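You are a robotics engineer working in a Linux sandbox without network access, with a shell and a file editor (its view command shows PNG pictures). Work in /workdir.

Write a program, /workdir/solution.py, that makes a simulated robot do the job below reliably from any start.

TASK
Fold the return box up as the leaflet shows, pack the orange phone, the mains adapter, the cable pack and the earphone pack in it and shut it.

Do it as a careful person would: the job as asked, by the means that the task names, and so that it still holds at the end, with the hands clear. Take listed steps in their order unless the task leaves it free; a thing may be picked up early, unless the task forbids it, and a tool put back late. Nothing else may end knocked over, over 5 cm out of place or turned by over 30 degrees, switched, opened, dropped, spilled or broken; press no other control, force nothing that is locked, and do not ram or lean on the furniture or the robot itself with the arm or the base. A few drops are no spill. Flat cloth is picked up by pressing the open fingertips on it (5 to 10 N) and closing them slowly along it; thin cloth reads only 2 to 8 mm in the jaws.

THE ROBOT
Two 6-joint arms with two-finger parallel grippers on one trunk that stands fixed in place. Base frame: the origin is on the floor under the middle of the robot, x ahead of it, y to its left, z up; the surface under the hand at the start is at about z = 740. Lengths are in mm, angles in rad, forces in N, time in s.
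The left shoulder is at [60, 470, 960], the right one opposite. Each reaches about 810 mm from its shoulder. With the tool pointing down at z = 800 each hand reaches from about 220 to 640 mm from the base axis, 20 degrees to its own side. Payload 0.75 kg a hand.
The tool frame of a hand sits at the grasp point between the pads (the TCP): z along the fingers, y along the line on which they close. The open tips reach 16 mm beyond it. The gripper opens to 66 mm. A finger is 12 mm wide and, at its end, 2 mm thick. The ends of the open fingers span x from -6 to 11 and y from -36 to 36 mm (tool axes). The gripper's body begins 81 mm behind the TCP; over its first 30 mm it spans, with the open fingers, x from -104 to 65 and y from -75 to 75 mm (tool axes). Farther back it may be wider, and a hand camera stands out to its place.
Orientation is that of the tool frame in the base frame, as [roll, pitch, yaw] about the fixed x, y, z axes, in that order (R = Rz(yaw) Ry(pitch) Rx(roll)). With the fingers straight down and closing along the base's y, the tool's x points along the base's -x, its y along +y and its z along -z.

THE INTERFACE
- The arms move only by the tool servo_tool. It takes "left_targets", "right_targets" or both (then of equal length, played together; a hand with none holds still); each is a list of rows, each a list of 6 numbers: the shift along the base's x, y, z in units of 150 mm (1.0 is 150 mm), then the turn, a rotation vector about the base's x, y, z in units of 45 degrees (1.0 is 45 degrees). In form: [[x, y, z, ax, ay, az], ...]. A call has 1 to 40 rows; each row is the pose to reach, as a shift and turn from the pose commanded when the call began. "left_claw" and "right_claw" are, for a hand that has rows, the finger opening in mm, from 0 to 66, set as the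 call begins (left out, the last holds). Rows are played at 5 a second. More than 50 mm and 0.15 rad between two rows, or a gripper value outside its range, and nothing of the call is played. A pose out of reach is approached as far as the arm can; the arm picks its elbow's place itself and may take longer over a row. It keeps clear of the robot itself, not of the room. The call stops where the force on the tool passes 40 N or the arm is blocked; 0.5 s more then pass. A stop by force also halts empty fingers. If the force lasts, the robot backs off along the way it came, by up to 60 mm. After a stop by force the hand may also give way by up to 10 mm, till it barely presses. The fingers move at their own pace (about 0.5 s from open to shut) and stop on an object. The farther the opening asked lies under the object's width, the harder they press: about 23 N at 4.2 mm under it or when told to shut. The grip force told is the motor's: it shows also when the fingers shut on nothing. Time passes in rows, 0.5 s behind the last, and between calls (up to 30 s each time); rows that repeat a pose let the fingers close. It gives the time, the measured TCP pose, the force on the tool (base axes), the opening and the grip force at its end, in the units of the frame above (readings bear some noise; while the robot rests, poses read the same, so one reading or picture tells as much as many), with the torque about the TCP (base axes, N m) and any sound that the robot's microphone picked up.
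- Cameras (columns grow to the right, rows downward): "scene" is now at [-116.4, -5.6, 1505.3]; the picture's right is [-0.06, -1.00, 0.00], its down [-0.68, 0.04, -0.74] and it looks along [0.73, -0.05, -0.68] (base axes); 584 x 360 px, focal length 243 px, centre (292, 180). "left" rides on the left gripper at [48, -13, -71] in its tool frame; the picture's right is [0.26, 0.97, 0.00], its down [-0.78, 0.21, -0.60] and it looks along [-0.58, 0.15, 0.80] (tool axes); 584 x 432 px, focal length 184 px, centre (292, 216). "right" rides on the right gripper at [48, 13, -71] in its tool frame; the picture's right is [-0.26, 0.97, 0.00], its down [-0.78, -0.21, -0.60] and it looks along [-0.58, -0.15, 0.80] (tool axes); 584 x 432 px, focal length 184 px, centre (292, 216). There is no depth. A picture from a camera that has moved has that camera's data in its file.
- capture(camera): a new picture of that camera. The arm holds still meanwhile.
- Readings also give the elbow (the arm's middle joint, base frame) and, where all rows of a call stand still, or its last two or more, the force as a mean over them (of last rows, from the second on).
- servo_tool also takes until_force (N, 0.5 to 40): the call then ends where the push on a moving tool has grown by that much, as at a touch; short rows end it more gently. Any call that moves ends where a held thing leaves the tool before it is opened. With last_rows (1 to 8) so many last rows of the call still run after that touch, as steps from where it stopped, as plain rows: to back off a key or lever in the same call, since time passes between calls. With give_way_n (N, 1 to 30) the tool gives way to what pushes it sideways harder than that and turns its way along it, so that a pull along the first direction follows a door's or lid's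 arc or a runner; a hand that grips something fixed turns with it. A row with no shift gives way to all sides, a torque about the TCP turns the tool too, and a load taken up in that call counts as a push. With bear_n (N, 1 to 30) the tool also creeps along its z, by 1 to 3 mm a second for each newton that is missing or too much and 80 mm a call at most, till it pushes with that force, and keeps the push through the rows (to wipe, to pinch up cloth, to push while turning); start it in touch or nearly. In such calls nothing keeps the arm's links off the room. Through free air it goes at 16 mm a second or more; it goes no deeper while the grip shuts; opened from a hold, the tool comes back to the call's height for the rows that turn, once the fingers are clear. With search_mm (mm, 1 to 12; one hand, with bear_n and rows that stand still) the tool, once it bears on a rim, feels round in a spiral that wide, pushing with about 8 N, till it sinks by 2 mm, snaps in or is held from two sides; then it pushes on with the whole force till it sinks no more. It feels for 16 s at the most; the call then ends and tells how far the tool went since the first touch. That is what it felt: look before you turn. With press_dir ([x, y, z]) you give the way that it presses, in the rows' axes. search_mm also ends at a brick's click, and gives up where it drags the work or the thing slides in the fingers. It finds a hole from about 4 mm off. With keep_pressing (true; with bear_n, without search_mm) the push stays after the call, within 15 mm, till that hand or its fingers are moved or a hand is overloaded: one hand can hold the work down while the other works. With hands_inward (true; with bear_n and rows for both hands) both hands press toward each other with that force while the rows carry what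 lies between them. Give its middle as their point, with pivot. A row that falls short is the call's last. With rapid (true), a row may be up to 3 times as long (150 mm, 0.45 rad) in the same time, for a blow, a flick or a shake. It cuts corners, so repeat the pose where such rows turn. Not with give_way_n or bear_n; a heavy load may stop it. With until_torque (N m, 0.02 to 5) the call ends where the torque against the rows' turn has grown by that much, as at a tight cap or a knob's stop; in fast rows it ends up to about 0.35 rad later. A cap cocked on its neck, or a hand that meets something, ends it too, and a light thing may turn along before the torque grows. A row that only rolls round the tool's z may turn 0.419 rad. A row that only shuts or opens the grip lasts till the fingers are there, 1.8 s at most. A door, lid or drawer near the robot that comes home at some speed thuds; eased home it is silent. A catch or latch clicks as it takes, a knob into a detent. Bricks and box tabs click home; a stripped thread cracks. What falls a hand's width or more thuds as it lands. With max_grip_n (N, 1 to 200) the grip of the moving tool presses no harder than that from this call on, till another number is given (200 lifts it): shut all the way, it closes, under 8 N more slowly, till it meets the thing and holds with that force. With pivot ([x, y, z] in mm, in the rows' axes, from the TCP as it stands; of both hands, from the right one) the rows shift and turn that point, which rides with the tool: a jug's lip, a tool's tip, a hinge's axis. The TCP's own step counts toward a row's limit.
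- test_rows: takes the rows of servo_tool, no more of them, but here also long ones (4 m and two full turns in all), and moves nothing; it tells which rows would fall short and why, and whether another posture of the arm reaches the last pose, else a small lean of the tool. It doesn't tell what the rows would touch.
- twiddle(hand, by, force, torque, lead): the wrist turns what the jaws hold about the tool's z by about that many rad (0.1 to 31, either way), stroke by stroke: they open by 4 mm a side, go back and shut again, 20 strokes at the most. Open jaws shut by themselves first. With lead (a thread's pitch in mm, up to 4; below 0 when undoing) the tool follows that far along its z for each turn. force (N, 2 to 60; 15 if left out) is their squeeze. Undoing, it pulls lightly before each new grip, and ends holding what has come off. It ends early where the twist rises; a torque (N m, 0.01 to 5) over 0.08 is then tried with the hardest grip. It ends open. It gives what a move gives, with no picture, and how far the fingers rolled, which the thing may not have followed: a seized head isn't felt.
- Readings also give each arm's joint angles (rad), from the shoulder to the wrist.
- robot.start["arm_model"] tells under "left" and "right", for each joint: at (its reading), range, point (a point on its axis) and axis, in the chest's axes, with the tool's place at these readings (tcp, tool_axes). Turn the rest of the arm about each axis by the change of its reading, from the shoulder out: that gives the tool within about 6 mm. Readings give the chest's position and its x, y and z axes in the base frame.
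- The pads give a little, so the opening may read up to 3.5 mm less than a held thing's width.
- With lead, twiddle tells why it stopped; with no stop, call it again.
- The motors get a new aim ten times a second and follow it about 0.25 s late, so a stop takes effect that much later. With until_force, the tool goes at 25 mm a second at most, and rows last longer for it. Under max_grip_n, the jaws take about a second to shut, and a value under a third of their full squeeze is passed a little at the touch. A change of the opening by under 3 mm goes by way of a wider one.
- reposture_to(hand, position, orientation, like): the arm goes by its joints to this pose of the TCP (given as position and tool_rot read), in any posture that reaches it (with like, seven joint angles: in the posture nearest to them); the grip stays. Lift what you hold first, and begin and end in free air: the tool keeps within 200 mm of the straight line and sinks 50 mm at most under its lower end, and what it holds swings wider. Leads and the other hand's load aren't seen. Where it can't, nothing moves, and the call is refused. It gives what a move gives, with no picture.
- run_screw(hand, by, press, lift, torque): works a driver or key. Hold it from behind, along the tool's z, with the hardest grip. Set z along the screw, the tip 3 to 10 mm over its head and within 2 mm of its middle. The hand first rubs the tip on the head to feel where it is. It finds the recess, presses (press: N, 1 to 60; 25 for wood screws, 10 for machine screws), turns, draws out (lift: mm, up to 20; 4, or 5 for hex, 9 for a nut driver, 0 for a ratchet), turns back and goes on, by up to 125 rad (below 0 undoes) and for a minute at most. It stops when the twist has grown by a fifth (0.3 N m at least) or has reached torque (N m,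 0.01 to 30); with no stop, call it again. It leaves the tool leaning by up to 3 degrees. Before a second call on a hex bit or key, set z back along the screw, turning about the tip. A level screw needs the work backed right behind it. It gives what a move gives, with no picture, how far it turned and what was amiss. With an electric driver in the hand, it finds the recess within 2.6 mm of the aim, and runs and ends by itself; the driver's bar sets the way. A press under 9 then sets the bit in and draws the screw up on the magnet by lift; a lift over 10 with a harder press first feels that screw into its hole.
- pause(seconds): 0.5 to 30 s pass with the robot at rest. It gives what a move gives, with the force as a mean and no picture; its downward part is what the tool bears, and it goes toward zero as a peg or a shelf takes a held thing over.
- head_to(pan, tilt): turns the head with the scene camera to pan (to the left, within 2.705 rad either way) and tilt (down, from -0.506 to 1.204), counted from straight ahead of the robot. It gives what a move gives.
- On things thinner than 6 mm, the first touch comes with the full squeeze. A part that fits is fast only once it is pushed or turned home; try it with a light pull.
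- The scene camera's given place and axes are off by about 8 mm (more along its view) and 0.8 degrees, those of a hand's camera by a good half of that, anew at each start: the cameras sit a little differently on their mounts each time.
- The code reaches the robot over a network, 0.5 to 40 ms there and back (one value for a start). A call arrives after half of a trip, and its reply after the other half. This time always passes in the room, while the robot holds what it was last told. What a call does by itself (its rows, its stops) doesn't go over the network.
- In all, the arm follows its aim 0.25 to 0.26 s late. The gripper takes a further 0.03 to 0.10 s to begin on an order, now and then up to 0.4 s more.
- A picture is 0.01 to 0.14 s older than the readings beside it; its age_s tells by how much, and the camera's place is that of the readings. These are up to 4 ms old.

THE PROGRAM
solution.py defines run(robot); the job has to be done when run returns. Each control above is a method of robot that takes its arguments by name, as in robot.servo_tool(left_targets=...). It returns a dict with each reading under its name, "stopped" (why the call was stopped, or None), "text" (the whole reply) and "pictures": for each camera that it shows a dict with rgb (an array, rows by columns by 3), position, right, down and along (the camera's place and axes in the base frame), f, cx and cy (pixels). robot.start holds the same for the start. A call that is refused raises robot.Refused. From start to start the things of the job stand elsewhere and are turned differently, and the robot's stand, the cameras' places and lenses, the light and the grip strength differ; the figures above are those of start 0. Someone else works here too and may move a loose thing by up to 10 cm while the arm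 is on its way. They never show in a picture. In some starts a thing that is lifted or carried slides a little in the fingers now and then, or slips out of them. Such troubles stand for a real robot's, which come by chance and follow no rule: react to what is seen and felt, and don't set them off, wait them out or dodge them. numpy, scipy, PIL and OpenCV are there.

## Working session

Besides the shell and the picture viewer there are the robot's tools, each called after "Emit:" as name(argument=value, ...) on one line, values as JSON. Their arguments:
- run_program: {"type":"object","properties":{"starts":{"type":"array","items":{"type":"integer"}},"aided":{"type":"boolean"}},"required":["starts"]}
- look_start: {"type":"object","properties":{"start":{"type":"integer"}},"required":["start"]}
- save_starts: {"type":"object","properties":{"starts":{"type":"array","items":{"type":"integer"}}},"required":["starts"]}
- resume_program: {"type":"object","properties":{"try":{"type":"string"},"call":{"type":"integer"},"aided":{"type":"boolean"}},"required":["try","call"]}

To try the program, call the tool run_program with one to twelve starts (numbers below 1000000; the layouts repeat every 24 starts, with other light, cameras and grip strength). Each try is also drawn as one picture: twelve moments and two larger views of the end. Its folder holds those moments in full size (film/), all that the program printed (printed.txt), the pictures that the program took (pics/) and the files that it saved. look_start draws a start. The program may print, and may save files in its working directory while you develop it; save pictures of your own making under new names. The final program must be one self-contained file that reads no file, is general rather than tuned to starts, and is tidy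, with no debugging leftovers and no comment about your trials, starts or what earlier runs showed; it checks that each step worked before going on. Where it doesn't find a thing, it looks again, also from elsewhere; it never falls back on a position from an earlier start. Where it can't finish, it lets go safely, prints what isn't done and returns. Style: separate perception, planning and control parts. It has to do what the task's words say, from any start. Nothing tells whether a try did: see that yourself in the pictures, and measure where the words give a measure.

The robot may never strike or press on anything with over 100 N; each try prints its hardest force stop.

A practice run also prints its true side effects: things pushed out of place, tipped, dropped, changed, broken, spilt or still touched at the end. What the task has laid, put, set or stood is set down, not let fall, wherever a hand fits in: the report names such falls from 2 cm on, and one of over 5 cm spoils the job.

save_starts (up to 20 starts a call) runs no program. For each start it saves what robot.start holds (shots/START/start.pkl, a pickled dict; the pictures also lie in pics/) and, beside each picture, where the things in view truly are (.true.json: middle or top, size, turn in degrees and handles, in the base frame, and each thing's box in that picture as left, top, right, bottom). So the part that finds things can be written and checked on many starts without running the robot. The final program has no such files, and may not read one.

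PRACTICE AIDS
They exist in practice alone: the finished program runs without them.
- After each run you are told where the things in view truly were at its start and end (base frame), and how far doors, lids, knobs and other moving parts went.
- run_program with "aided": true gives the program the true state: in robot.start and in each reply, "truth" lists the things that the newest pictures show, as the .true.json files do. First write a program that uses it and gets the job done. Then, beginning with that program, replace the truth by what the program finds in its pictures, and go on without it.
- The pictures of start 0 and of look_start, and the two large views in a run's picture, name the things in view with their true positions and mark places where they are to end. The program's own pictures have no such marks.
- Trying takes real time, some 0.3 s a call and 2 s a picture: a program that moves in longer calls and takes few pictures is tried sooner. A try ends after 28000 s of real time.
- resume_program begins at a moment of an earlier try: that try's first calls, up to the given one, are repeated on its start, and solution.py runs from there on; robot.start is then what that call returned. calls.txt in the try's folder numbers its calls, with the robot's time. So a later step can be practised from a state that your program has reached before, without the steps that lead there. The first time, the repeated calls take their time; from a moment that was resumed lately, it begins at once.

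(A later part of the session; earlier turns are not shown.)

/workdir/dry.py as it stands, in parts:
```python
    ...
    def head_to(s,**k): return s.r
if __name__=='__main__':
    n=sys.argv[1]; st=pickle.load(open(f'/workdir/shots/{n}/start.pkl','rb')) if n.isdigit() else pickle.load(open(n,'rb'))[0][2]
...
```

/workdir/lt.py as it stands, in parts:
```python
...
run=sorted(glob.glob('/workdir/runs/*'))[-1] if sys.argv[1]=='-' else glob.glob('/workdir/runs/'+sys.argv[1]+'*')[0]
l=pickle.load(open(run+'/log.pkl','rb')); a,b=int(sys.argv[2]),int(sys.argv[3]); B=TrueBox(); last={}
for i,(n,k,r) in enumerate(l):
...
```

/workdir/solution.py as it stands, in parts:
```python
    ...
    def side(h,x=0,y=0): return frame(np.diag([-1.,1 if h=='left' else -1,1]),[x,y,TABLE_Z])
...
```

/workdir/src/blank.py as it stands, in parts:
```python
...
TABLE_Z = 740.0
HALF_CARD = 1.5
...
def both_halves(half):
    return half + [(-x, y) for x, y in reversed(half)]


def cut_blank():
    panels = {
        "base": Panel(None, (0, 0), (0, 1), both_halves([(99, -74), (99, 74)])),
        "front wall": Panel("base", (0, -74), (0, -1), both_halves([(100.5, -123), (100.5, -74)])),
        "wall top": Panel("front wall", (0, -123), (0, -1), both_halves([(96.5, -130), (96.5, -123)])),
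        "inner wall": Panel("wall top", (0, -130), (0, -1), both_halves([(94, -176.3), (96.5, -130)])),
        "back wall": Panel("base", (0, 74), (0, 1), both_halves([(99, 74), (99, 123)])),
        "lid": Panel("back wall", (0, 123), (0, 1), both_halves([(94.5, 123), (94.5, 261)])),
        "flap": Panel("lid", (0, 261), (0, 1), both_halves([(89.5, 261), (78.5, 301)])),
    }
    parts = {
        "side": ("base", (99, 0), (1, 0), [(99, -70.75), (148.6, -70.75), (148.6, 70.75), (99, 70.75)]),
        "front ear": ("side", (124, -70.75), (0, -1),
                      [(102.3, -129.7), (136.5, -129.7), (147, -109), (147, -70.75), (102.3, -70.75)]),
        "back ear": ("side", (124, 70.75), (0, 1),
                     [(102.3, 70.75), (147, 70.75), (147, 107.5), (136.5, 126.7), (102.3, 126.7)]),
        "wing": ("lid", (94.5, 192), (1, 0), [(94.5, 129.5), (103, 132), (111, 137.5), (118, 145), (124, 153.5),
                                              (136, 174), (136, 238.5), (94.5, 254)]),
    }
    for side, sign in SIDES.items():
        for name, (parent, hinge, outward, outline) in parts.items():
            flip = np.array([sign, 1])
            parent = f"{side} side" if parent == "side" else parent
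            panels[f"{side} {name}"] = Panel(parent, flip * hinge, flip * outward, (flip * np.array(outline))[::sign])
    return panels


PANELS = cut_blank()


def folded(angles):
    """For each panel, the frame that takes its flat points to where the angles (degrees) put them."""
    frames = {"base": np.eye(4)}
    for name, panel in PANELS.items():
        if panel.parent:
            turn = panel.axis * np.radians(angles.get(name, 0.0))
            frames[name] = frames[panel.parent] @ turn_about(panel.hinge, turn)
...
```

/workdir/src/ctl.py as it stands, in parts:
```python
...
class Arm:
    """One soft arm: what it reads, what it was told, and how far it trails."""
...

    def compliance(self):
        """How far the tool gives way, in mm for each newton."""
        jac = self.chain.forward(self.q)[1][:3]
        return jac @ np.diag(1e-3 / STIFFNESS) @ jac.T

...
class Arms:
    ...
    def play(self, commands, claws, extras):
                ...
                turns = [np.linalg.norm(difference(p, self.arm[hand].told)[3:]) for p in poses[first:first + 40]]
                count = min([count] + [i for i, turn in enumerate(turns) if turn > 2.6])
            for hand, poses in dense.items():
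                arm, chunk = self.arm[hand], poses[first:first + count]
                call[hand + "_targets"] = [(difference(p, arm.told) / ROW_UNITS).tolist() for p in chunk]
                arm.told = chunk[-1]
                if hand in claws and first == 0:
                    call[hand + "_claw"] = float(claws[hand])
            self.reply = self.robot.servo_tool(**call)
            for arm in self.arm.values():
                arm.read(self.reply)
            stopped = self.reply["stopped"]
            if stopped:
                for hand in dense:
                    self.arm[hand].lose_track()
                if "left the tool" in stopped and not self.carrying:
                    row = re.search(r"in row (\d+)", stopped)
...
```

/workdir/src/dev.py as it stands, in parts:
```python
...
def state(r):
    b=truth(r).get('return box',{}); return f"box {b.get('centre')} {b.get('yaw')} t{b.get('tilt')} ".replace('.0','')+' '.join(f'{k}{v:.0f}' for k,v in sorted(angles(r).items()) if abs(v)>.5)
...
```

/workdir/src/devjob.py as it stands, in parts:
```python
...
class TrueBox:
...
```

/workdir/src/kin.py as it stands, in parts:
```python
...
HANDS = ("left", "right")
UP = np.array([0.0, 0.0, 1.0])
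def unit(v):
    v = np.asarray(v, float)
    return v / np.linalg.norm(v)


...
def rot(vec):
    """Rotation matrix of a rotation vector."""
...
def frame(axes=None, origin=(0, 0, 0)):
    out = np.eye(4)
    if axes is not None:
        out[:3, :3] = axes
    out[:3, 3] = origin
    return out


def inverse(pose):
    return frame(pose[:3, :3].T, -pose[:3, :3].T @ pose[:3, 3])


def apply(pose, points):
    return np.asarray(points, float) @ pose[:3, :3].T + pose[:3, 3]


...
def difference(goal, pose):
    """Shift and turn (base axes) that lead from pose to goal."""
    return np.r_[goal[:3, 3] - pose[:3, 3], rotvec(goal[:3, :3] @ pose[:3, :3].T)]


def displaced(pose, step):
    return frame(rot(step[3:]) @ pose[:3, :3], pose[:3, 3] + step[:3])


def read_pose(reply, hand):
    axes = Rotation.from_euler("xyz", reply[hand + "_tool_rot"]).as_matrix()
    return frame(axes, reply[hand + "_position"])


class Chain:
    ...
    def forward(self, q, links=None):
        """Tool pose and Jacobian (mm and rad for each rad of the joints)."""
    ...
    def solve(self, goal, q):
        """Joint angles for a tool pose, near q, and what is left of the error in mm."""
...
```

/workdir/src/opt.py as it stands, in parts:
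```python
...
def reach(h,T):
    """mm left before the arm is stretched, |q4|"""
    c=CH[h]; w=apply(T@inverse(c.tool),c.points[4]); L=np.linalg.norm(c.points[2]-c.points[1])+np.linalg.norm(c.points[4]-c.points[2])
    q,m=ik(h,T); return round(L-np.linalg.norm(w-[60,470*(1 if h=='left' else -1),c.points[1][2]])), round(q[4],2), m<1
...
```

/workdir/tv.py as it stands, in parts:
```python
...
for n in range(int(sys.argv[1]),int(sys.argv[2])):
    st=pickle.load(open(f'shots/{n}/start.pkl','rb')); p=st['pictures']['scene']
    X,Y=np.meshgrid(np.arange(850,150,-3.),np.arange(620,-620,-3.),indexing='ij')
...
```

View /workdir/v/a.png

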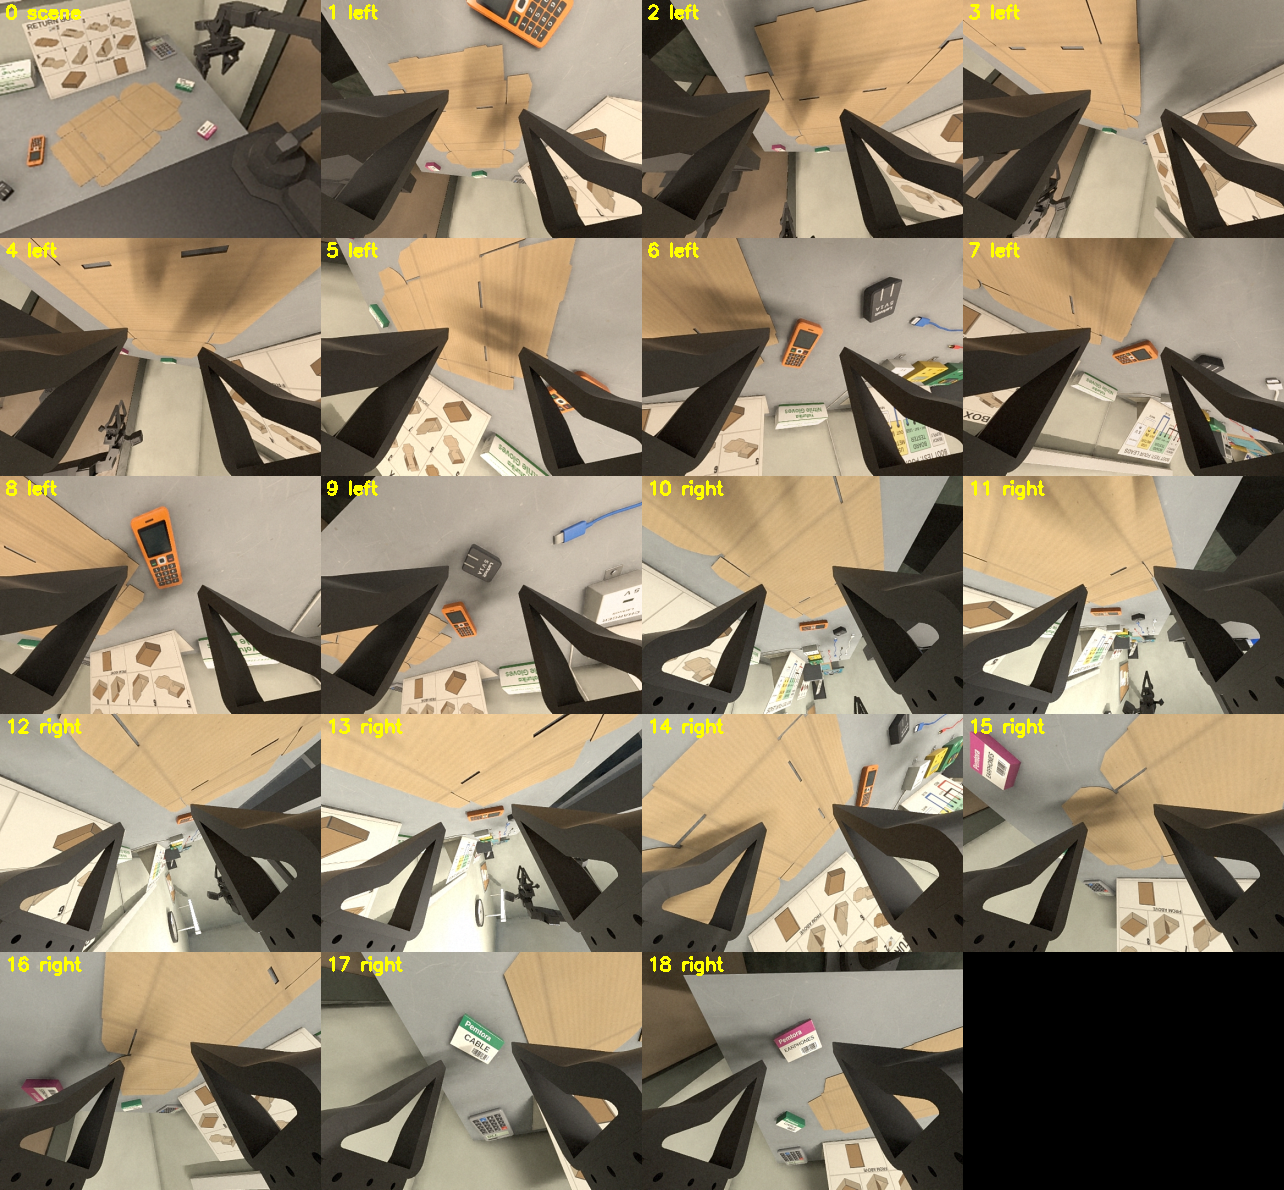

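```bash
cd /workdir; cat >> src/kin.py <<'E'


def block(x, y, z):
    return np.array(np.meshgrid(x, y, z)).reshape(3, -1).T.astype(float)


def hand_parts(opening):
    """Convex parts of a hand in tool axes: the two fingers, the rails, the mount, the camera, the motor."""
    half = opening / 2
    finger = np.vstack([block((-1, 9), (half, half + 2), 16), block((-23, 19), (half + 4, half + 23), -40),
                        block((-32, 30), (half + 6, half + 29), -62), block((-32, 30), (half, half + 29), -81)])
    return [finger, finger * [1, -1, 1], block((-40, 25), (-75, 75), (-111, -81)),
            block((-104, -40), (-30, 30), (-155, -100)), block((25, 66), (-35, 35), (-108, -72)),
            block((-30, 30), (-35, 35), (-200, -111))]
E
python - <<'E'
s=open('/workdir/src/ctl.py').read()
s=s.replace('''    def compliance(self):''','''    def shapes(self):
        """The hand's and the arm's convex parts in the base frame."""
        links = []
        tool, _ = self.chain.forward(self.q + self.offsets, links)
        joints, cube = [*links[0][[1, 2, 4]], apply(tool, [0, 0, -160])], block((-32, 32), (-32, 32), (-32, 32))
        return ([apply(tool, part) for part in hand_parts(self.opening)]
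                + [np.vstack([a + cube, b + cube]) for a, b in zip(joints, joints[1:])])

    def compliance(self):''')
open('/workdir/src/ctl.py','w').write(s)
s=open('/workdir/src/blank.py').read()
s=s.replace("both_halves([(94, -176.3), (96.5, -130)])),","both_halves([(94, -176.3), (96.5, -130)])),")
s=s.replace('''PANELS = cut_blank()
''','''PANELS = cut_blank()
CREASES = [name for name, panel in PANELS.items() if panel.parent]
TABS = (36.0, 73.0)     # the span in x of the inner wall's tabs


def carried_by(name):
    """The panel and all that hang on it."""
    return [name] + [n for child, panel in PANELS.items() if panel.parent == name for n in carried_by(child)]
''')
open('/workdir/src/blank.py','w').write(s)
E
cat > src/see.py <<'E'
import cv2
from types import SimpleNamespace
from blank import *

CARD_TINT = 0.5


def camera_frame(picture):
    axes = Rotation.from_matrix(np.c_[picture["right"], picture["down"], picture["along"]]).as_matrix()
    return frame(axes, picture["position"])


def ramp(values, zero, one):
    return np.clip((values - zero) / (one - zero), 0, 1)


def sample(image, pixels):
    """Interpolated values of an image at pixels of any shape."""
    flat = pixels.reshape(-1, 2).astype(np.float32)
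    grid = np.resize(flat, (len(flat) // 1024 + 1, 1024, 2)) if len(flat) else np.zeros((1, 1, 2), np.float32)
    values = cv2.remap(image, grid, None, cv2.INTER_LINEAR, borderMode=cv2.BORDER_REPLICATE)
    return values.reshape(-1, *image.shape[2:])[:len(flat)].reshape(pixels.shape[:-1] + image.shape[2:])


class View:
    """One picture, with maps of its light, its tint against the table's, the card in it and what hides things."""

    def __init__(self, camera, picture):
        self.camera, self.focal = camera, picture["f"]
        self.middle = np.array([picture["cx"], picture["cy"]]) - 0.5
        self.given = self.pose = camera_frame(picture)
        self.rgb = cv2.GaussianBlur(picture["rgb"].astype(np.float32), (0, 0), 0.7) + 6
        self.light = np.log(self.rgb.mean(2))
        self.tint = np.log(self.rgb[..., :2] / self.rgb[..., 2:])

    def grey(self):
        """The tint of the table: that of the plain, lit things which lie in its plane."""
        places = block(np.arange(280, 680, 8), np.arange(-420, 420, 8), TABLE_Z)
        pixels, depth = self.project(places)
        pixels = pixels[self.shows(pixels, depth)]
        tint = sample(self.tint, pixels)[sample(self.light, pixels) > np.log(80)]
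        tint = tint[tint[:, 0] < np.percentile(tint[:, 0], 10) + 0.2]
        return np.median(tint, axis=0)

    def classify(self, grey, shapes):
        self.tint = self.tint - grey.astype(np.float32)
        red, green = self.tint[..., 0], self.tint[..., 1]
        self.warmth = np.clip(red, 0, CARD_TINT) / CARD_TINT
        self.card = ramp(red, 0.15, 0.35) * ramp(red, 1.25, 1.05) * ramp(np.abs(green - 0.6 * red), 0.26, 0.16)
        robot = np.zeros(red.shape, np.uint8)
        for shape in shapes:
            self.fill(robot, shape)
        self.robot = cv2.dilate(robot, np.ones((7, 7), np.uint8)) > 0
        dark = (self.light < np.log(62)) & (red < 0.3) | (self.light < np.log(26))
        dark = cv2.morphologyEx(dark.astype(np.uint8), cv2.MORPH_OPEN, np.ones((4, 4), np.uint8))
        self.blind = np.maximum(cv2.dilate(dark, np.ones((3, 3), np.uint8)), self.robot).astype(np.float32)
        self.blind[[0, 1, -2, -1]] = self.blind[:, [0, 1, -2, -1]] = 1

    def project(self, points):
        local = (points - self.pose[:3, 3]) @ self.pose[:3, :3]
        return self.focal * local[..., :2] / np.maximum(local[..., 2:], 1.0) + self.middle, local[..., 2]

    def rays(self, pixels):
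        """Directions in the base frame, one unit deep."""
        return np.c_[(pixels - self.middle) / self.focal, np.ones(len(pixels))] @ self.pose[:3, :3].T

    def on_plane(self, pixels, height):
        rays = self.rays(pixels)
        return self.pose[:3, 3] + rays * (height - self.pose[2, 3]) / np.minimum(rays[:, 2:], -1e-6)

    def shows(self, pixels, depth):
        return (depth > 20) & (pixels > 3).all(-1) & (pixels < np.array(self.light.shape[::-1]) - 4).all(-1)

    def fill(self, mask, points):
        """Mark the outline of a convex body."""
        pixels, depth = self.project(points)
        if (depth > 6).sum() > 2:
            hull = cv2.convexHull(np.clip(pixels[depth > 6] * 8, -30000, 30000).round().astype(np.int32))
            cv2.fillConvexPoly(mask, hull, 1, shift=3)


class Outline:
    """Points along all edges of the blank's panels, and how a camera sees them."""

    def __init__(self, step=6.0):
        self.sides = np.tile([0.0, 0.0, 1.0], (len(PANELS), 8, 1))
        rows = []
        for index, panel in enumerate(PANELS.values()):
            for k, (a, b) in enumerate(zip(panel.outline, np.roll(panel.outline, -1, 0))):
                along, count = unit(b - a), int(np.linalg.norm(b - a) / step)
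                outward = np.array([along[1], -along[0]])
                self.sides[index, k] = [*outward, outward @ a]
                rows += [(*(a + (b - a) * (i + 0.5) / count), 0, *outward, 0, index) for i in range(count)]
        rows = np.array(rows)
        at_tabs = (rows[:, 1] < -176) & (np.abs(rows[:, 0]) > TABS[0]) & (np.abs(rows[:, 0]) < TABS[1])
        rows = rows[~at_tabs]
        self.points, self.outward, self.panel = rows[:, :3], rows[:, 3:6], rows[:, 6].astype(int)
        beyond = np.broadcast_to((self.points + 0.3 * self.outward)[:, :2], (len(PANELS), len(rows), 2))
        self.crease = (self.outside(beyond) < 0).any(0)

    def outside(self, flat):
        """How far points (a set for each panel) lie outside of that panel."""
        return (flat @ self.sides[:, :, :2].transpose(0, 2, 1) - self.sides[:, None, :, 2]).max(2)

    def depths(self, frames, eye, rays, margin):
        """The depth at which each ray meets each panel; infinite where it misses."""
        origins = ((eye - frames[:, :3, 3])[:, None] @ frames[:, :3, :3])
        ways = rays @ frames[:, :3, :3]
        depth = -origins[..., 2] / np.where(np.abs(ways[..., 2]) < 1e-9, 1e-9, ways[..., 2])
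        inside = self.outside(origins[..., :2] + ways[..., :2] * depth[..., None]) < margin
        return np.where(inside & (depth > 0), depth, np.inf)

    def seen(self, view, place, angles, names):
        """The named panels' edges that the view shows, either against the room (free) or against card."""
        frames = np.array([place @ f for f in folded(angles).values()])
        chosen = np.isin(self.panel, [i for i, name in enumerate(PANELS) if name in names])
        panel, crease, eye = self.panel[chosen], self.crease[chosen], view.pose[:3, 3]
        axes = frames[panel, :3, :3]
        points = np.einsum("nij,nj->ni", axes, self.points[chosen]) + frames[panel, :3, 3]
        outward = np.einsum("nij,nj->ni", axes, self.outward[chosen])
        facing = axes[:, :, 2] * np.sign(np.sum(axes[:, :, 2] * (eye - points), 1))[:, None]
        across = np.cross(np.cross(facing, outward), points - eye)
        across *= (np.sign(np.sum(across * outward, 1)) / (np.linalg.norm(across, axis=1) + 1e-9))[:, None]
        normal = (across @ view.pose[:3, :3])[:, :2]
        normal /= np.linalg.norm(normal, axis=1)[:, None] + 1e-9
        pixels, depth = view.project(points)
        scale = view.focal / np.maximum(depth, 20)
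        hidden = (self.depths(frames, eye, view.rays(pixels), 1.0) < depth - 5).any(0)
        behind = self.depths(frames, eye, view.rays(pixels + normal * np.maximum(2.5, 5 * scale)[:, None]), 0.0)
        free = np.isinf(behind.min(0))
        ground = frames[behind.argmin(0), :3, 2]
        ground *= np.sign(np.sum(ground * (eye - points), 1))[:, None]
        rim = np.where(crease[:, None], across, facing * np.sign(np.sum(facing * across, 1))[:, None])
        points = points + HALF_CARD * np.where(free[:, None], rim, facing)
        pixels, depth = view.project(points)
        keep = view.shows(pixels, depth) & ~hidden & (free | (np.sum(ground * facing, 1) < 0.9))
        keep &= sample(view.blind, pixels) < 0.5
        error = np.hypot(0.4, scale * np.where(free, np.where(crease, 0.9, 0.4), 1.4))
        slope = across * (scale / (np.sum(normal * (across @ view.pose[:3, :3])[:, :2], 1) + 1e-9))[:, None]
        parts = dict(points=points, pixels=pixels, normal=normal, slope=slope, free=free, error=error, panel=panel)
        return SimpleNamespace(**{key: value[keep] for key, value in parts.items()})


def edge_strength(view, edges, shifts):
    """For each edge point and each shift along its normal: how much it looks like its kind of edge, 0 to 1."""
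    def read(image, offset):
        return sample(image, edges.pixels[:, None] + (shifts + offset)[..., None] * edges.normal[:, None])

    inner, outer = read(view.card, -2.0), read(view.card, 2.5)
    against_room = (read(view.warmth, -1.0) - read(view.warmth, 1.0)) * (inner > 0.5) * (outer < 0.5)
    against_card = np.tanh(5 * np.abs(read(view.light, -1.0) - read(view.light, 1.0))) * (inner > 0.5) * (outer > 0.5)
    clear = np.maximum(read(view.blind, -2.0), read(view.blind, 2.5)) < 0.5
    return np.maximum(np.where(edges.free[:, None], against_room, against_card), 0) * clear


def match_edges(view, edges, reach):
    """How far each edge truly lies along its normal, and whether it was found within reach."""
    step = 0.5 if reach.max() < 10 else 1.0
    shifts = np.arange(-reach.max() - step, reach.max() + 1.5 * step, step)
    strength = edge_strength(view, edges, shifts[None])
    peaks = (strength[:, 1:-1] >= strength[:, :-2]) & (strength[:, 1:-1] >= strength[:, 2:])
    weights = np.maximum(1 - 0.6 * (shifts[1:-1] / reach[:, None]) ** 2, 0) * (np.abs(shifts[1:-1]) <= reach[:, None])
    best = (strength[:, 1:-1] * peaks * weights).argmax(1)
    rows = np.arange(len(best))
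    before, top, after = (strength[rows, best + k] for k in range(3))
    between = np.clip(0.5 * (before - after) / np.minimum(before - 2 * top + after, -1e-6), -0.5, 0.5)
    return shifts[best + 1] + step * between, (top * peaks[rows, best] * (weights[rows, best] > 0)) > 0.2


class Tracker:
    """Kalman filter over the arms' joint errors, the cameras' mounts, the box's place and its crease angles."""

    JOINTS = {"left": slice(0, 6), "right": slice(6, 12)}
    MOUNT = {"left": slice(12, 18), "right": slice(18, 24), "scene": slice(24, 30)}
    SHAKE, PLACE, ANGLES = slice(30, 36), slice(36, 39), slice(39, 39 + len(CREASES))
    KNOWN = 6.0

    def __init__(self, start, arms):
        self.arms, self.outline, self.greys, self.mirror = arms, Outline(), {}, 1.0
        self.mounts = {h: inverse(read_pose(start, h)) @ camera_frame(start["pictures"][h]) for h in HANDS}
        hand = [3.0, 3.0, 4.5, 0.008, 0.008, 0.008]
        self.shake = np.array([0.7] * 3 + [0.003] * 3)
        self.state = np.zeros(self.ANGLES.stop)
        self.doubt = np.diag(np.r_[[0.012, 0.015, 0.02, 0.03, 0.03, 0.03] * 2, hand, hand, 1.8 * np.array(hand),
                                   self.shake, 10, 10, 0.05, [0.004] * len(CREASES)] ** 2)

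    @property
    def place(self):
        return self.place_at(self.state[self.PLACE])

    @property
    def angles(self):
        return dict(zip(CREASES, np.degrees(self.state[self.ANGLES])))

    def place_at(self, spot):
        """The blank's frame at x, y and a heading of its lid; mirrored so that x is the near side."""
        axes = rot(UP * (spot[2] - np.pi / 2)) @ np.diag([self.mirror, 1, 1])
        return frame(axes, [*spot[:2], TABLE_Z + HALF_CARD])

    def spread(self, name):
        index = self.ANGLES.start + CREASES.index(name)
        return np.degrees(np.sqrt(self.doubt[index, index]))

    def reset(self, part, values, spreads):
        self.state[part] = values
        self.doubt[part, :] = self.doubt[:, part] = 0
        self.doubt[part, part] = np.diag(np.square(spreads))

    def expect(self, name, angle, spread):
        """A crease was worked and should now stand at about this angle."""
        index = self.ANGLES.start + CREASES.index(name)
        self.reset(slice(index, index + 1), np.radians(angle), np.radians([spread]))

    def loosen(self, shift):
        """The box may have slid by about so many mm."""
        self.doubt[self.PLACE, self.PLACE] += np.diag(np.square([shift, shift, shift / 170]))

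    def moved_to(self, place, shift):
        self.reset(self.PLACE, [*place[:2, 3], np.arctan2(place[1, 1], place[0, 1])], [shift, shift, shift / 170])

    def aim(self, view):
        """Give the view its true pose; return how that pose changes with the state."""
        change, mount, shake = np.zeros((6, len(self.state))), self.state[self.MOUNT[view.camera]], self.state[self.SHAKE]
        pose = view.given
        if view.camera in HANDS:
            chain, links = self.arms[view.camera].chain, []
            tool = chain.forward(view.joints + self.state[self.JOINTS[view.camera]], links)[0]
            pose = tool @ self.mounts[view.camera]
            change[:, self.JOINTS[view.camera]] = np.vstack([np.cross(links[1], pose[:3, 3] - links[0]).T, links[1].T])
        change[:, self.MOUNT[view.camera]] = np.kron(np.eye(2), pose[:3, :3])
        change[:, self.SHAKE] = np.eye(6)
        view.pose = displaced(pose @ frame(rot(mount[3:]), mount[:3]), shake)
        return change

    def view(self, camera, picture):
        view = View(camera, picture)
        self.reset(self.SHAKE, 0.0, self.shake)
        if camera in HANDS:
            arm = self.arms[camera]
            view.joints = arm.chain.solve(view.given @ inverse(self.mounts[camera]), arm.q)[0]
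        self.aim(view)
        if camera not in self.greys:
            self.greys[camera] = view.grey()
        shapes = [shape for h in HANDS if h != camera for shape in self.arms[h].shapes()]
        if camera in HANDS:
            mount = self.state[self.MOUNT[camera]]
            tool = view.pose @ inverse(self.mounts[camera] @ frame(rot(mount[3:]), mount[:3]))
            shapes += [apply(tool, part) for part in hand_parts(self.arms[camera].opening)[:2]]
        view.classify(self.greys[camera], shapes)
        return view

    def slopes(self, view, edges, change):
        """How far each edge moves along its normal with each part of the state."""
        slope, place = edges.slope, self.place
        rows = -np.c_[slope, np.cross(edges.points - view.pose[:3, 3], slope)] @ change
        rows[:, self.PLACE] = np.c_[slope[:, :2], np.cross(edges.points - place[:3, 3], slope)[:, 2]]
        frames, names = folded(self.angles), np.array(list(PANELS))[edges.panel]
        for index, name in enumerate(CREASES):
            pose, moves = place @ frames[name], np.isin(names, carried_by(name))
            lever = edges.points[moves] - apply(pose, PANELS[name].hinge)
            axis = self.mirror * pose[:3, :3] @ PANELS[name].axis
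            rows[moves, self.ANGLES.start + index] = np.cross(lever, slope[moves]) @ axis
        return rows

    def refine(self, view, names):
        """Fit the named panels' edges; return the number of free edge points in sight and the share that fit."""
        prior, firmness = self.state.copy(), np.linalg.inv(self.doubt)
        doubt, count, share = self.doubt, 0, 0.0
        for shrink in (1.0, 0.6, 0.35, 0.2, 0.1, 0.0):
            change = self.aim(view)
            edges = self.outline.seen(view, self.place, self.angles, names)
            if len(edges.free) < 12:
                break
            rows = self.slopes(view, edges, change)
            unsure = np.minimum(2.5 * np.sqrt(np.sum(rows @ self.doubt * rows, 1)), 30.0) * shrink
            shifts, found = match_edges(view, edges, np.minimum(unsure + 1.5 + 2 * edges.error, 32.0))
            found &= edges.free | (unsure < 5)
            step = np.zeros(len(prior))
            for width in (1.0, 0.5, 0.3, 0.3):
                miss = (rows @ step - shifts) / (2 * edges.error + width * unsure)
                weights = found / (2.2 * edges.error + 0.2 * unsure) ** 2 / (1 + miss ** 2) ** 2
                doubt = np.linalg.inv(rows.T @ (rows * weights[:, None]) + firmness)
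                step = doubt @ (rows.T @ (weights * shifts) - firmness @ (self.state - prior))
            self.state += step
            fits = found & (np.abs(rows @ step - shifts) < 0.5 + 2 * edges.error)
            count, share = edges.free.sum(), (fits & edges.free).sum() / max(edges.free.sum(), 1)
        self.aim(view)
        return SimpleNamespace(doubt=(doubt + doubt.T) / 2, count=count, share=share)

    def support(self, view, angles, names):
        """How well the picture bears out the named panels at these angles."""
        edges = self.outline.seen(view, self.place, angles, names)
        if not len(edges.free):
            return 0.0
        shifts = np.outer(0.4 + edges.error, [-1.4, -0.7, 0, 0.7, 1.4])
        strength = (ramp(edge_strength(view, edges, shifts), 0.1, 0.5) * [0.6, 0.9, 1, 0.9, 0.6]).max(1)
        bare = 1 - sample(view.card, edges.pixels - edges.normal * (1.5 + edges.error)[:, None])
        return float(np.sum(np.where(edges.free, strength - 0.4, 0.7 * strength - 0.3) - 0.6 * bare))

    def search(self, view, name):
        """Try all angles that a crease may have, and take the best one if it stands out."""
        angle, spread = self.angles[name], self.spread(name)
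        names = [n for n in carried_by(name) if n == name or self.spread(n) < self.KNOWN]
        step = np.degrees(2.0 / max(PANELS[n].length for n in names))
        tries = np.arange(max(-1.0, angle - 3 * spread), min(170.0, angle + 3 * spread), step)
        scores = np.array([self.support(view, {**self.angles, name: a}, names) for a in tries])
        scores -= 0.8 * ((tries - angle) / spread) ** 2
        best = scores.argmax()
        rivals = np.r_[scores[np.abs(tries - tries[best]) > 11], -1.0]
        self.note = (name, tries[best], scores[best], rivals.max())  # dev
        if scores[best] > 2.5 and scores[best] > rivals.max() + 2.5:
            self.expect(name, tries[best], 4.0)

    def known_panels(self):
        loose = [n for name in CREASES if self.spread(name) > self.KNOWN for n in carried_by(name)]
        return [name for name in PANELS if name not in loose]

    def update(self, view):
        """Take in a picture. Return whether the box is where the filter has it; None if too little is in sight."""
        before = self.state.copy(), self.doubt.copy()
        if len(self.known_panels()) < len(PANELS):
            self.refine(view, self.known_panels())
            for name in CREASES:
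                if self.spread(name) > self.KNOWN and PANELS[name].parent in self.known_panels():
                    self.search(view, name)
            self.state[:self.ANGLES.start] = before[0][:self.ANGLES.start]
        fit = self.refine(view, self.known_panels())
        self.fit = fit  # dev
        if fit.count < 15 or fit.share < 0.6:
            self.state, self.doubt = before
            self.aim(view)
            return None if fit.count < 15 else False
        self.doubt = fit.doubt
        return True

    def best_spot(self, view, spot, span, turn, step):
        """The place near spot where the box's outline best parts card from the rest, and its score."""
        edges = self.outline.seen(view, self.place_at(spot), self.angles, self.known_panels())
        every = np.flatnonzero(edges.free)[::2]
        out = edges.slope[every] / np.linalg.norm(edges.slope[every], axis=1)[:, None]
        probes = np.r_[edges.points[every] - step * out, edges.points[every] + step * out] - [*spot[:2], 0]
        signs = np.repeat([1.0, -1.0], len(every)) / max(len(every), 1)
        shifts = block(np.arange(-span, span + 1, step), np.arange(-span, span + 1, step), 0) + [*spot[:2], 0]
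        card = (view.card - 0.5) * (1 - view.blind)
        best = (-1.0, spot)
        for angle in np.arange(-turn, turn + 1e-3, step / 170):
            scores = sample(card, view.project(shifts[:, None] + probes @ rot(UP * angle).T)[0]) @ signs
            if scores.max() > best[0]:
                best = (scores.max(), np.r_[shifts[scores.argmax(), :2], spot[2] + angle])
        return best

    def find(self, view, spots, span, turn):
        """Search a scene picture for the box around the given spots; tell whether it was found."""
        rough = [self.best_spot(view, spot, span, turn, 14.0)[1] for spot in spots]
        _, spot = max((self.best_spot(view, spot, 20, 0.12, 5.0) for spot in rough), key=lambda found: found[0])
        before = self.state.copy(), self.doubt.copy()
        self.reset(self.PLACE, spot, [8.0, 8.0, 0.05])
        if self.update(view):
            return True
        self.state, self.doubt = before
        return False

    def find_blank(self, view):
        spots = [np.array([400.0, -60 * side, side * np.pi / 2]) for side in (-1, 1)]
        if not self.find(view, spots, 168, 0.9):
            return False
        self.mirror = -np.sign(np.sin(self.state[self.PLACE][2]))
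        return True
E
cat > tcal.py <<'E'
import sys,pickle,glob,time; sys.path.insert(0,'src')
from devjob import *; from see import *; from plot import grid
def overlay(tr,view,tag='',crop=None):
    im=np.clip(view.rgb-6,0,255).astype('u1')[...,::-1].copy(); im[view.blind>0]=im[view.blind>0]//2+np.array([50,0,0],'u1')
    k=3 if view.camera=='scene' else 1
    im=cv2.resize(im,None,fx=k,fy=k,interpolation=cv2.INTER_CUBIC)
    e=tr.outline.seen(view,tr.place,tr.angles,list(PANELS))
    for p,f in zip(e.pixels,e.free): cv2.circle(im,tuple(np.round(((p+.5)*k-.5)*4).astype(int)),5,(0,255,0) if f else (255,0,255),-1,shift=2)
    if k>1:
        c=(view.project(apply(tr.place,[0,50,0]))[0]*k).astype(int); x,y=np.clip(c[0]-292,0,im.shape[1]-584),np.clip(c[1]-216,0,im.shape[0]-432); im=im[y:y+432,x:x+584].copy()
    cv2.putText(im,tag,(5,22),0,.7,(0,255,255),2); return im
if __name__=='__main__':
  ims=[]
  for run in sys.argv[1:]:
    log=pickle.load(open(glob.glob(f'runs/{run}*')[0]+'/log.pkl','rb')); st=log[0][2]
    arms={h:Arm(st,h) for h in HANDS}; tr=Tracker(st,arms); B=TrueBox(); B.update(st); out=[]; t0=time.time()
    for i,(n,k,r) in enumerate(log[1:],1):
        if n=='servo_tool':
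            for h in HANDS: arms[h].read(r)
        if n=='capture':
            c=k['camera']; v=tr.view(c,r['pictures'][c]); ok=tr.find_blank(v) if not out else tr.update(v)
            for h in HANDS: arms[h].offsets=tr.state[tr.JOINTS[h]].copy()
            out.append(f"{c[0]}{tr.fit.count}/{tr.fit.share:.2f}{'' if ok else '!'}"); ims.append(cv2.resize(overlay(tr,v,f'{i} {out[-1]}'),None,fx=.55,fy=.55,interpolation=cv2.INTER_AREA))
    d=difference(tr.place,B.place) if tr.mirror>0 else np.r_[tr.place[:3,3]-B.place[:3,3],0,0,np.cross(B.place[:3,1],tr.place[:3,1])[2]]
    print(run,*out,f'{time.time()-t0:.0f}s'); print('   box err',d[:2],np.degrees(d[5]).round(2),'L',np.degrees(tr.state[:6]),'R',np.degrees(tr.state[6:12]),'mounts',tr.state[12:15],tr.state[18:21],tr.state[24:27], {c:g.round(2).tolist() for c,g in tr.greys.items()} if 0 else '')
  grid(ims[:20],4)
E
python tcal.py 069_start7 069_start0 069_start3 069_start9 069_start16 069_start19
```

```text
069_start7 s227/0.97 l167/0.93 l142/0.97 l146/0.92 l136/0.95 l132/0.97 l16/1.00 l68/0.96 l57/0.98 l58/0.97 r103/0.94 r76/0.91 r87/0.95 r78/0.97 r110/0.95 r100/0.96 r107/0.93 r25/1.00 r80/1.00 2s
   box err [-7.8  1.4] -0.24 L [ 0.3 -0.2  0.7 -0.7  0.3 -1.5] R [-1.4 -0.5  0.7  3.8  1.7 -3.4] mounts [-3.1 -1.3  6.4] [ 4.2 -1.   1.3] [ 5.5  0.6 -3.8] 
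069_start0 s225/0.83 l126/0.94 l129/0.70 l126/0.78 l120/0.72 l147/0.88 l72/0.97 l91/0.90 l19/0.95 l0/0.00! r112/0.81 r120/0.85 r105/0.82 r85/0.84 r128/0.85 r54/1.00 r76/0.92 r20/0.95 r0/0.00! 2s
   box err [-5.5 -1.7] -0.28 L [ 0.  -0.2  0.1  0.9  1.  -1.5] R [ 0.1 -0.1  0.5 -0.9  1.  -1.6] mounts [ 0.4  1.1 -5.6] [-0.8  4.9  1. ] [-3.3  9.  -1. ] 
069_start3 s229/0.79 l170/0.93 l139/0.91 l135/0.89 l127/0.87 l120/0.97 l15/1.00 l67/0.99 l23/0.96 l38/1.00 r109/0.78 r62/0.85 r64/0.81 r74/0.85 r95/0.93 r101/0.97 r122/0.90 r13/1.00! r19/1.00 1s
   box err [5.2 2.2] 0.57 L [-0.7  0.3 -0.5  0.3  0.5  2.5] R [ 1.   0.2 -0.4 -0.9 -2.5 -0.9] mounts [-1.7  2.6 -3.1] [-2.1  2.6 -1. ] [5.7 0.5 9.5] 
069_start9 s228/0.98 l121/0.97 l103/0.93 l106/0.92 l85/0.94 l162/0.94 l93/0.92 l123/0.93 l17/1.00 l52/0.98 r133/0.98 r122/0.96 r123/0.98 r115/0.94 r171/0.95 r84/0.98 r112/0.91 r0/0.00! r69/0.97 2s
   box err [5.8 3.9] 0.38 L [ 0.9  0.4 -0.1 -3.7 -1.4 -0.6] R [-0.1  0.3 -0.8  1.4 -1.2  0.3] mounts [ 0.3 -1.2  2. ] [-3.6 -2.4 -2. ] [-1.2  3.3  5.8] 
069_start16 s229/0.96 l164/0.98 l140/0.94 l145/0.92 l126/0.95 l169/0.98 l32/1.00 l68/0.94 l0/0.00! l0/0.00! r101/0.90 r87/0.93 r92/0.93 r89/0.93 r130/0.91 r107/0.98 r135/0.88 r43/0.95 r89/0.96 1s
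   box err [-1.4  2.8] 0.58 L [-0.3  0.5 -0.4 -0.8  2.5  0.1] R [ 1.5 -0.  -0.1 -2.3 -1.1 -1.7] mounts [ 1.8 -2.3  3.5] [-1.5  1.1  4.1] [  2.2   5.8 -17.2] 
069_start19 s219/0.65 l108/0.94 l86/0.97 l89/0.75 l93/0.90 l76/0.97 l53/1.00 l99/0.97 l0/0.00! l0/0.00! r111/0.90 r94/0.88 r94/0.83 r97/0.81 r69/0.91 r52/0.98 r87/0.91 r17/1.00 r16/1.00 1s
   box err [3.9 0.3] -0.09 L [-0.2 -0.  -0.1  1.1 -1.5 -0.5] R [ 0.   0.2 -0.6 -0.2 -0.2  0.4] mounts [ 0.1  3.5 -7.5] [-3.5  1.5  0.3] [ 0.1 -0.1 10.9] 
```

```bash
cd /workdir && ls && wc -l src/*.py && cat src/kin.py
```

```text
boxposes.pkl
cal.pkl
cal1.py
cal2.py
dry.py
ident.py
ident2.py
ident3.py
ident4.py
last.sh
lg.py
lt.py
old_solution.py
pics
runs
shots
show.py
solution.py
src
src_old
start0
tcal.py
tv.py
v
   80 src/blank.py
   23 src/clash.py
  236 src/ctl.py
   32 src/dev.py
   42 src/devjob.py
   27 src/exp1.py
  116 src/hands.py
  301 src/job.py
  119 src/kin.py
   53 src/model0.py
   33 src/opt.py
  192 src/plan.py
   22 src/plot.py
   24 src/rec.py
  368 src/see.py
 1668 total
import numpy as np
from scipy.spatial.transform import Rotation

HANDS = ("left", "right")
UP = np.array([0.0, 0.0, 1.0])


def unit(v):
    v = np.asarray(v, float)
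    return v / np.linalg.norm(v)


def skew(v):
    return np.array([[0, -v[2], v[1]], [v[2], 0, -v[0]], [-v[1], v[0], 0]], float)


def rot(vec):
    """Rotation matrix of a rotation vector."""
    angle = float(np.sqrt(vec[0] ** 2 + vec[1] ** 2 + vec[2] ** 2))
    if angle < 1e-12:
        return np.eye(3)
    k = skew(np.asarray(vec, float) / angle)
    return np.eye(3) + np.sin(angle) * k + (1 - np.cos(angle)) * k @ k


def rotvec(matrix):
    return Rotation.from_matrix(matrix).as_rotvec()


def frame(axes=None, origin=(0, 0, 0)):
    out = np.eye(4)
    if axes is not None:
        out[:3, :3] = axes
    out[:3, 3] = origin
    return out


def inverse(pose):
    return frame(pose[:3, :3].T, -pose[:3, :3].T @ pose[:3, 3])


def apply(pose, points):
    return np.asarray(points, float) @ pose[:3, :3].T + pose[:3, 3]


def turn_about(point, vec):
    axes = rot(vec)
    return frame(axes, np.asarray(point, float) - axes @ point)


def difference(goal, pose):
    """Shift and turn (base axes) that lead from pose to goal."""
    return np.r_[goal[:3, 3] - pose[:3, 3], rotvec(goal[:3, :3] @ pose[:3, :3].T)]


def displaced(pose, step):
    return frame(rot(step[3:]) @ pose[:3, :3], pose[:3, 3] + step[:3])


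def read_pose(reply, hand):
    axes = Rotation.from_euler("xyz", reply[hand + "_tool_rot"]).as_matrix()
    return frame(axes, reply[hand + "_position"])


class Chain:
    """Kinematics of one arm, built from the arm model that the robot tells."""

    def __init__(self, start, hand):
        model = start["arm_model"][hand]
        chest = frame(np.array(start["chest axes"]).T, start["chest position"])
        self.used = [i for i, (lo, hi) in enumerate(model["range"]) if hi > lo]
        self.zero = np.array(model["at"])[self.used]
        self.limits = np.array(model["range"])[self.used]
        self.points = apply(chest, np.array(model["point"])[self.used])
        self.axes = np.array([unit(chest[:3, :3] @ model["axis"][i]) for i in self.used])
        tool = Rotation.from_matrix(np.array(model["tool_axes"]).T).as_matrix()
        self.tool = chest @ frame(tool, model["tcp"])

    def forward(self, q, links=None):
        """Tool pose and Jacobian (mm and rad for each rad of the joints)."""
        pose, points, axes = np.eye(4), [], []
        for point, axis, angle in zip(self.points, self.axes, q - self.zero):
            points.append(apply(pose, point))
            axes.append(pose[:3, :3] @ axis)
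            pose = pose @ turn_about(point, axis * angle)
        pose = pose @ self.tool
        points, axes = np.array(points), np.array(axes)
        if links is not None:
            links.extend([points, axes])
        return pose, np.vstack([np.cross(axes, pose[:3, 3] - points).T, axes.T])

    def solve(self, goal, q):
        """Joint angles for a tool pose, near q, and what is left of the error in mm."""
        q = np.array(q, float)
        scale = np.array([1, 1, 1, 200, 200, 200.0])
        for _ in range(40):
            pose, jac = self.forward(q)
            error = difference(goal, pose) * scale
            if np.linalg.norm(error) < 0.02:
                break
            jac = jac * scale[:, None]
            step = np.linalg.solve(jac.T @ jac + 20 * np.eye(6), jac.T @ error)
            step *= min(1.0, 0.4 / np.abs(step).max())
            q = np.clip(q + step, self.limits[:, 0], self.limits[:, 1])
        return q, float(np.linalg.norm(error))


def block(x, y, z):
    return np.array(np.meshgrid(x, y, z)).reshape(3, -1).T.astype(float)


def hand_parts(opening):
    """Convex parts of a hand in tool axes: the two fingers, the rails, the mount, the camera, the motor."""
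    half = opening / 2
    finger = np.vstack([block((-1, 9), (half, half + 2), 16), block((-23, 19), (half + 4, half + 23), -40),
                        block((-32, 30), (half + 6, half + 29), -62), block((-32, 30), (half, half + 29), -81)])
    return [finger, finger * [1, -1, 1], block((-40, 25), (-75, 75), (-111, -81)),
            block((-104, -40), (-30, 30), (-155, -100)), block((25, 66), (-35, 35), (-108, -72)),
            block((-30, 30), (-35, 35), (-200, -111))]
```

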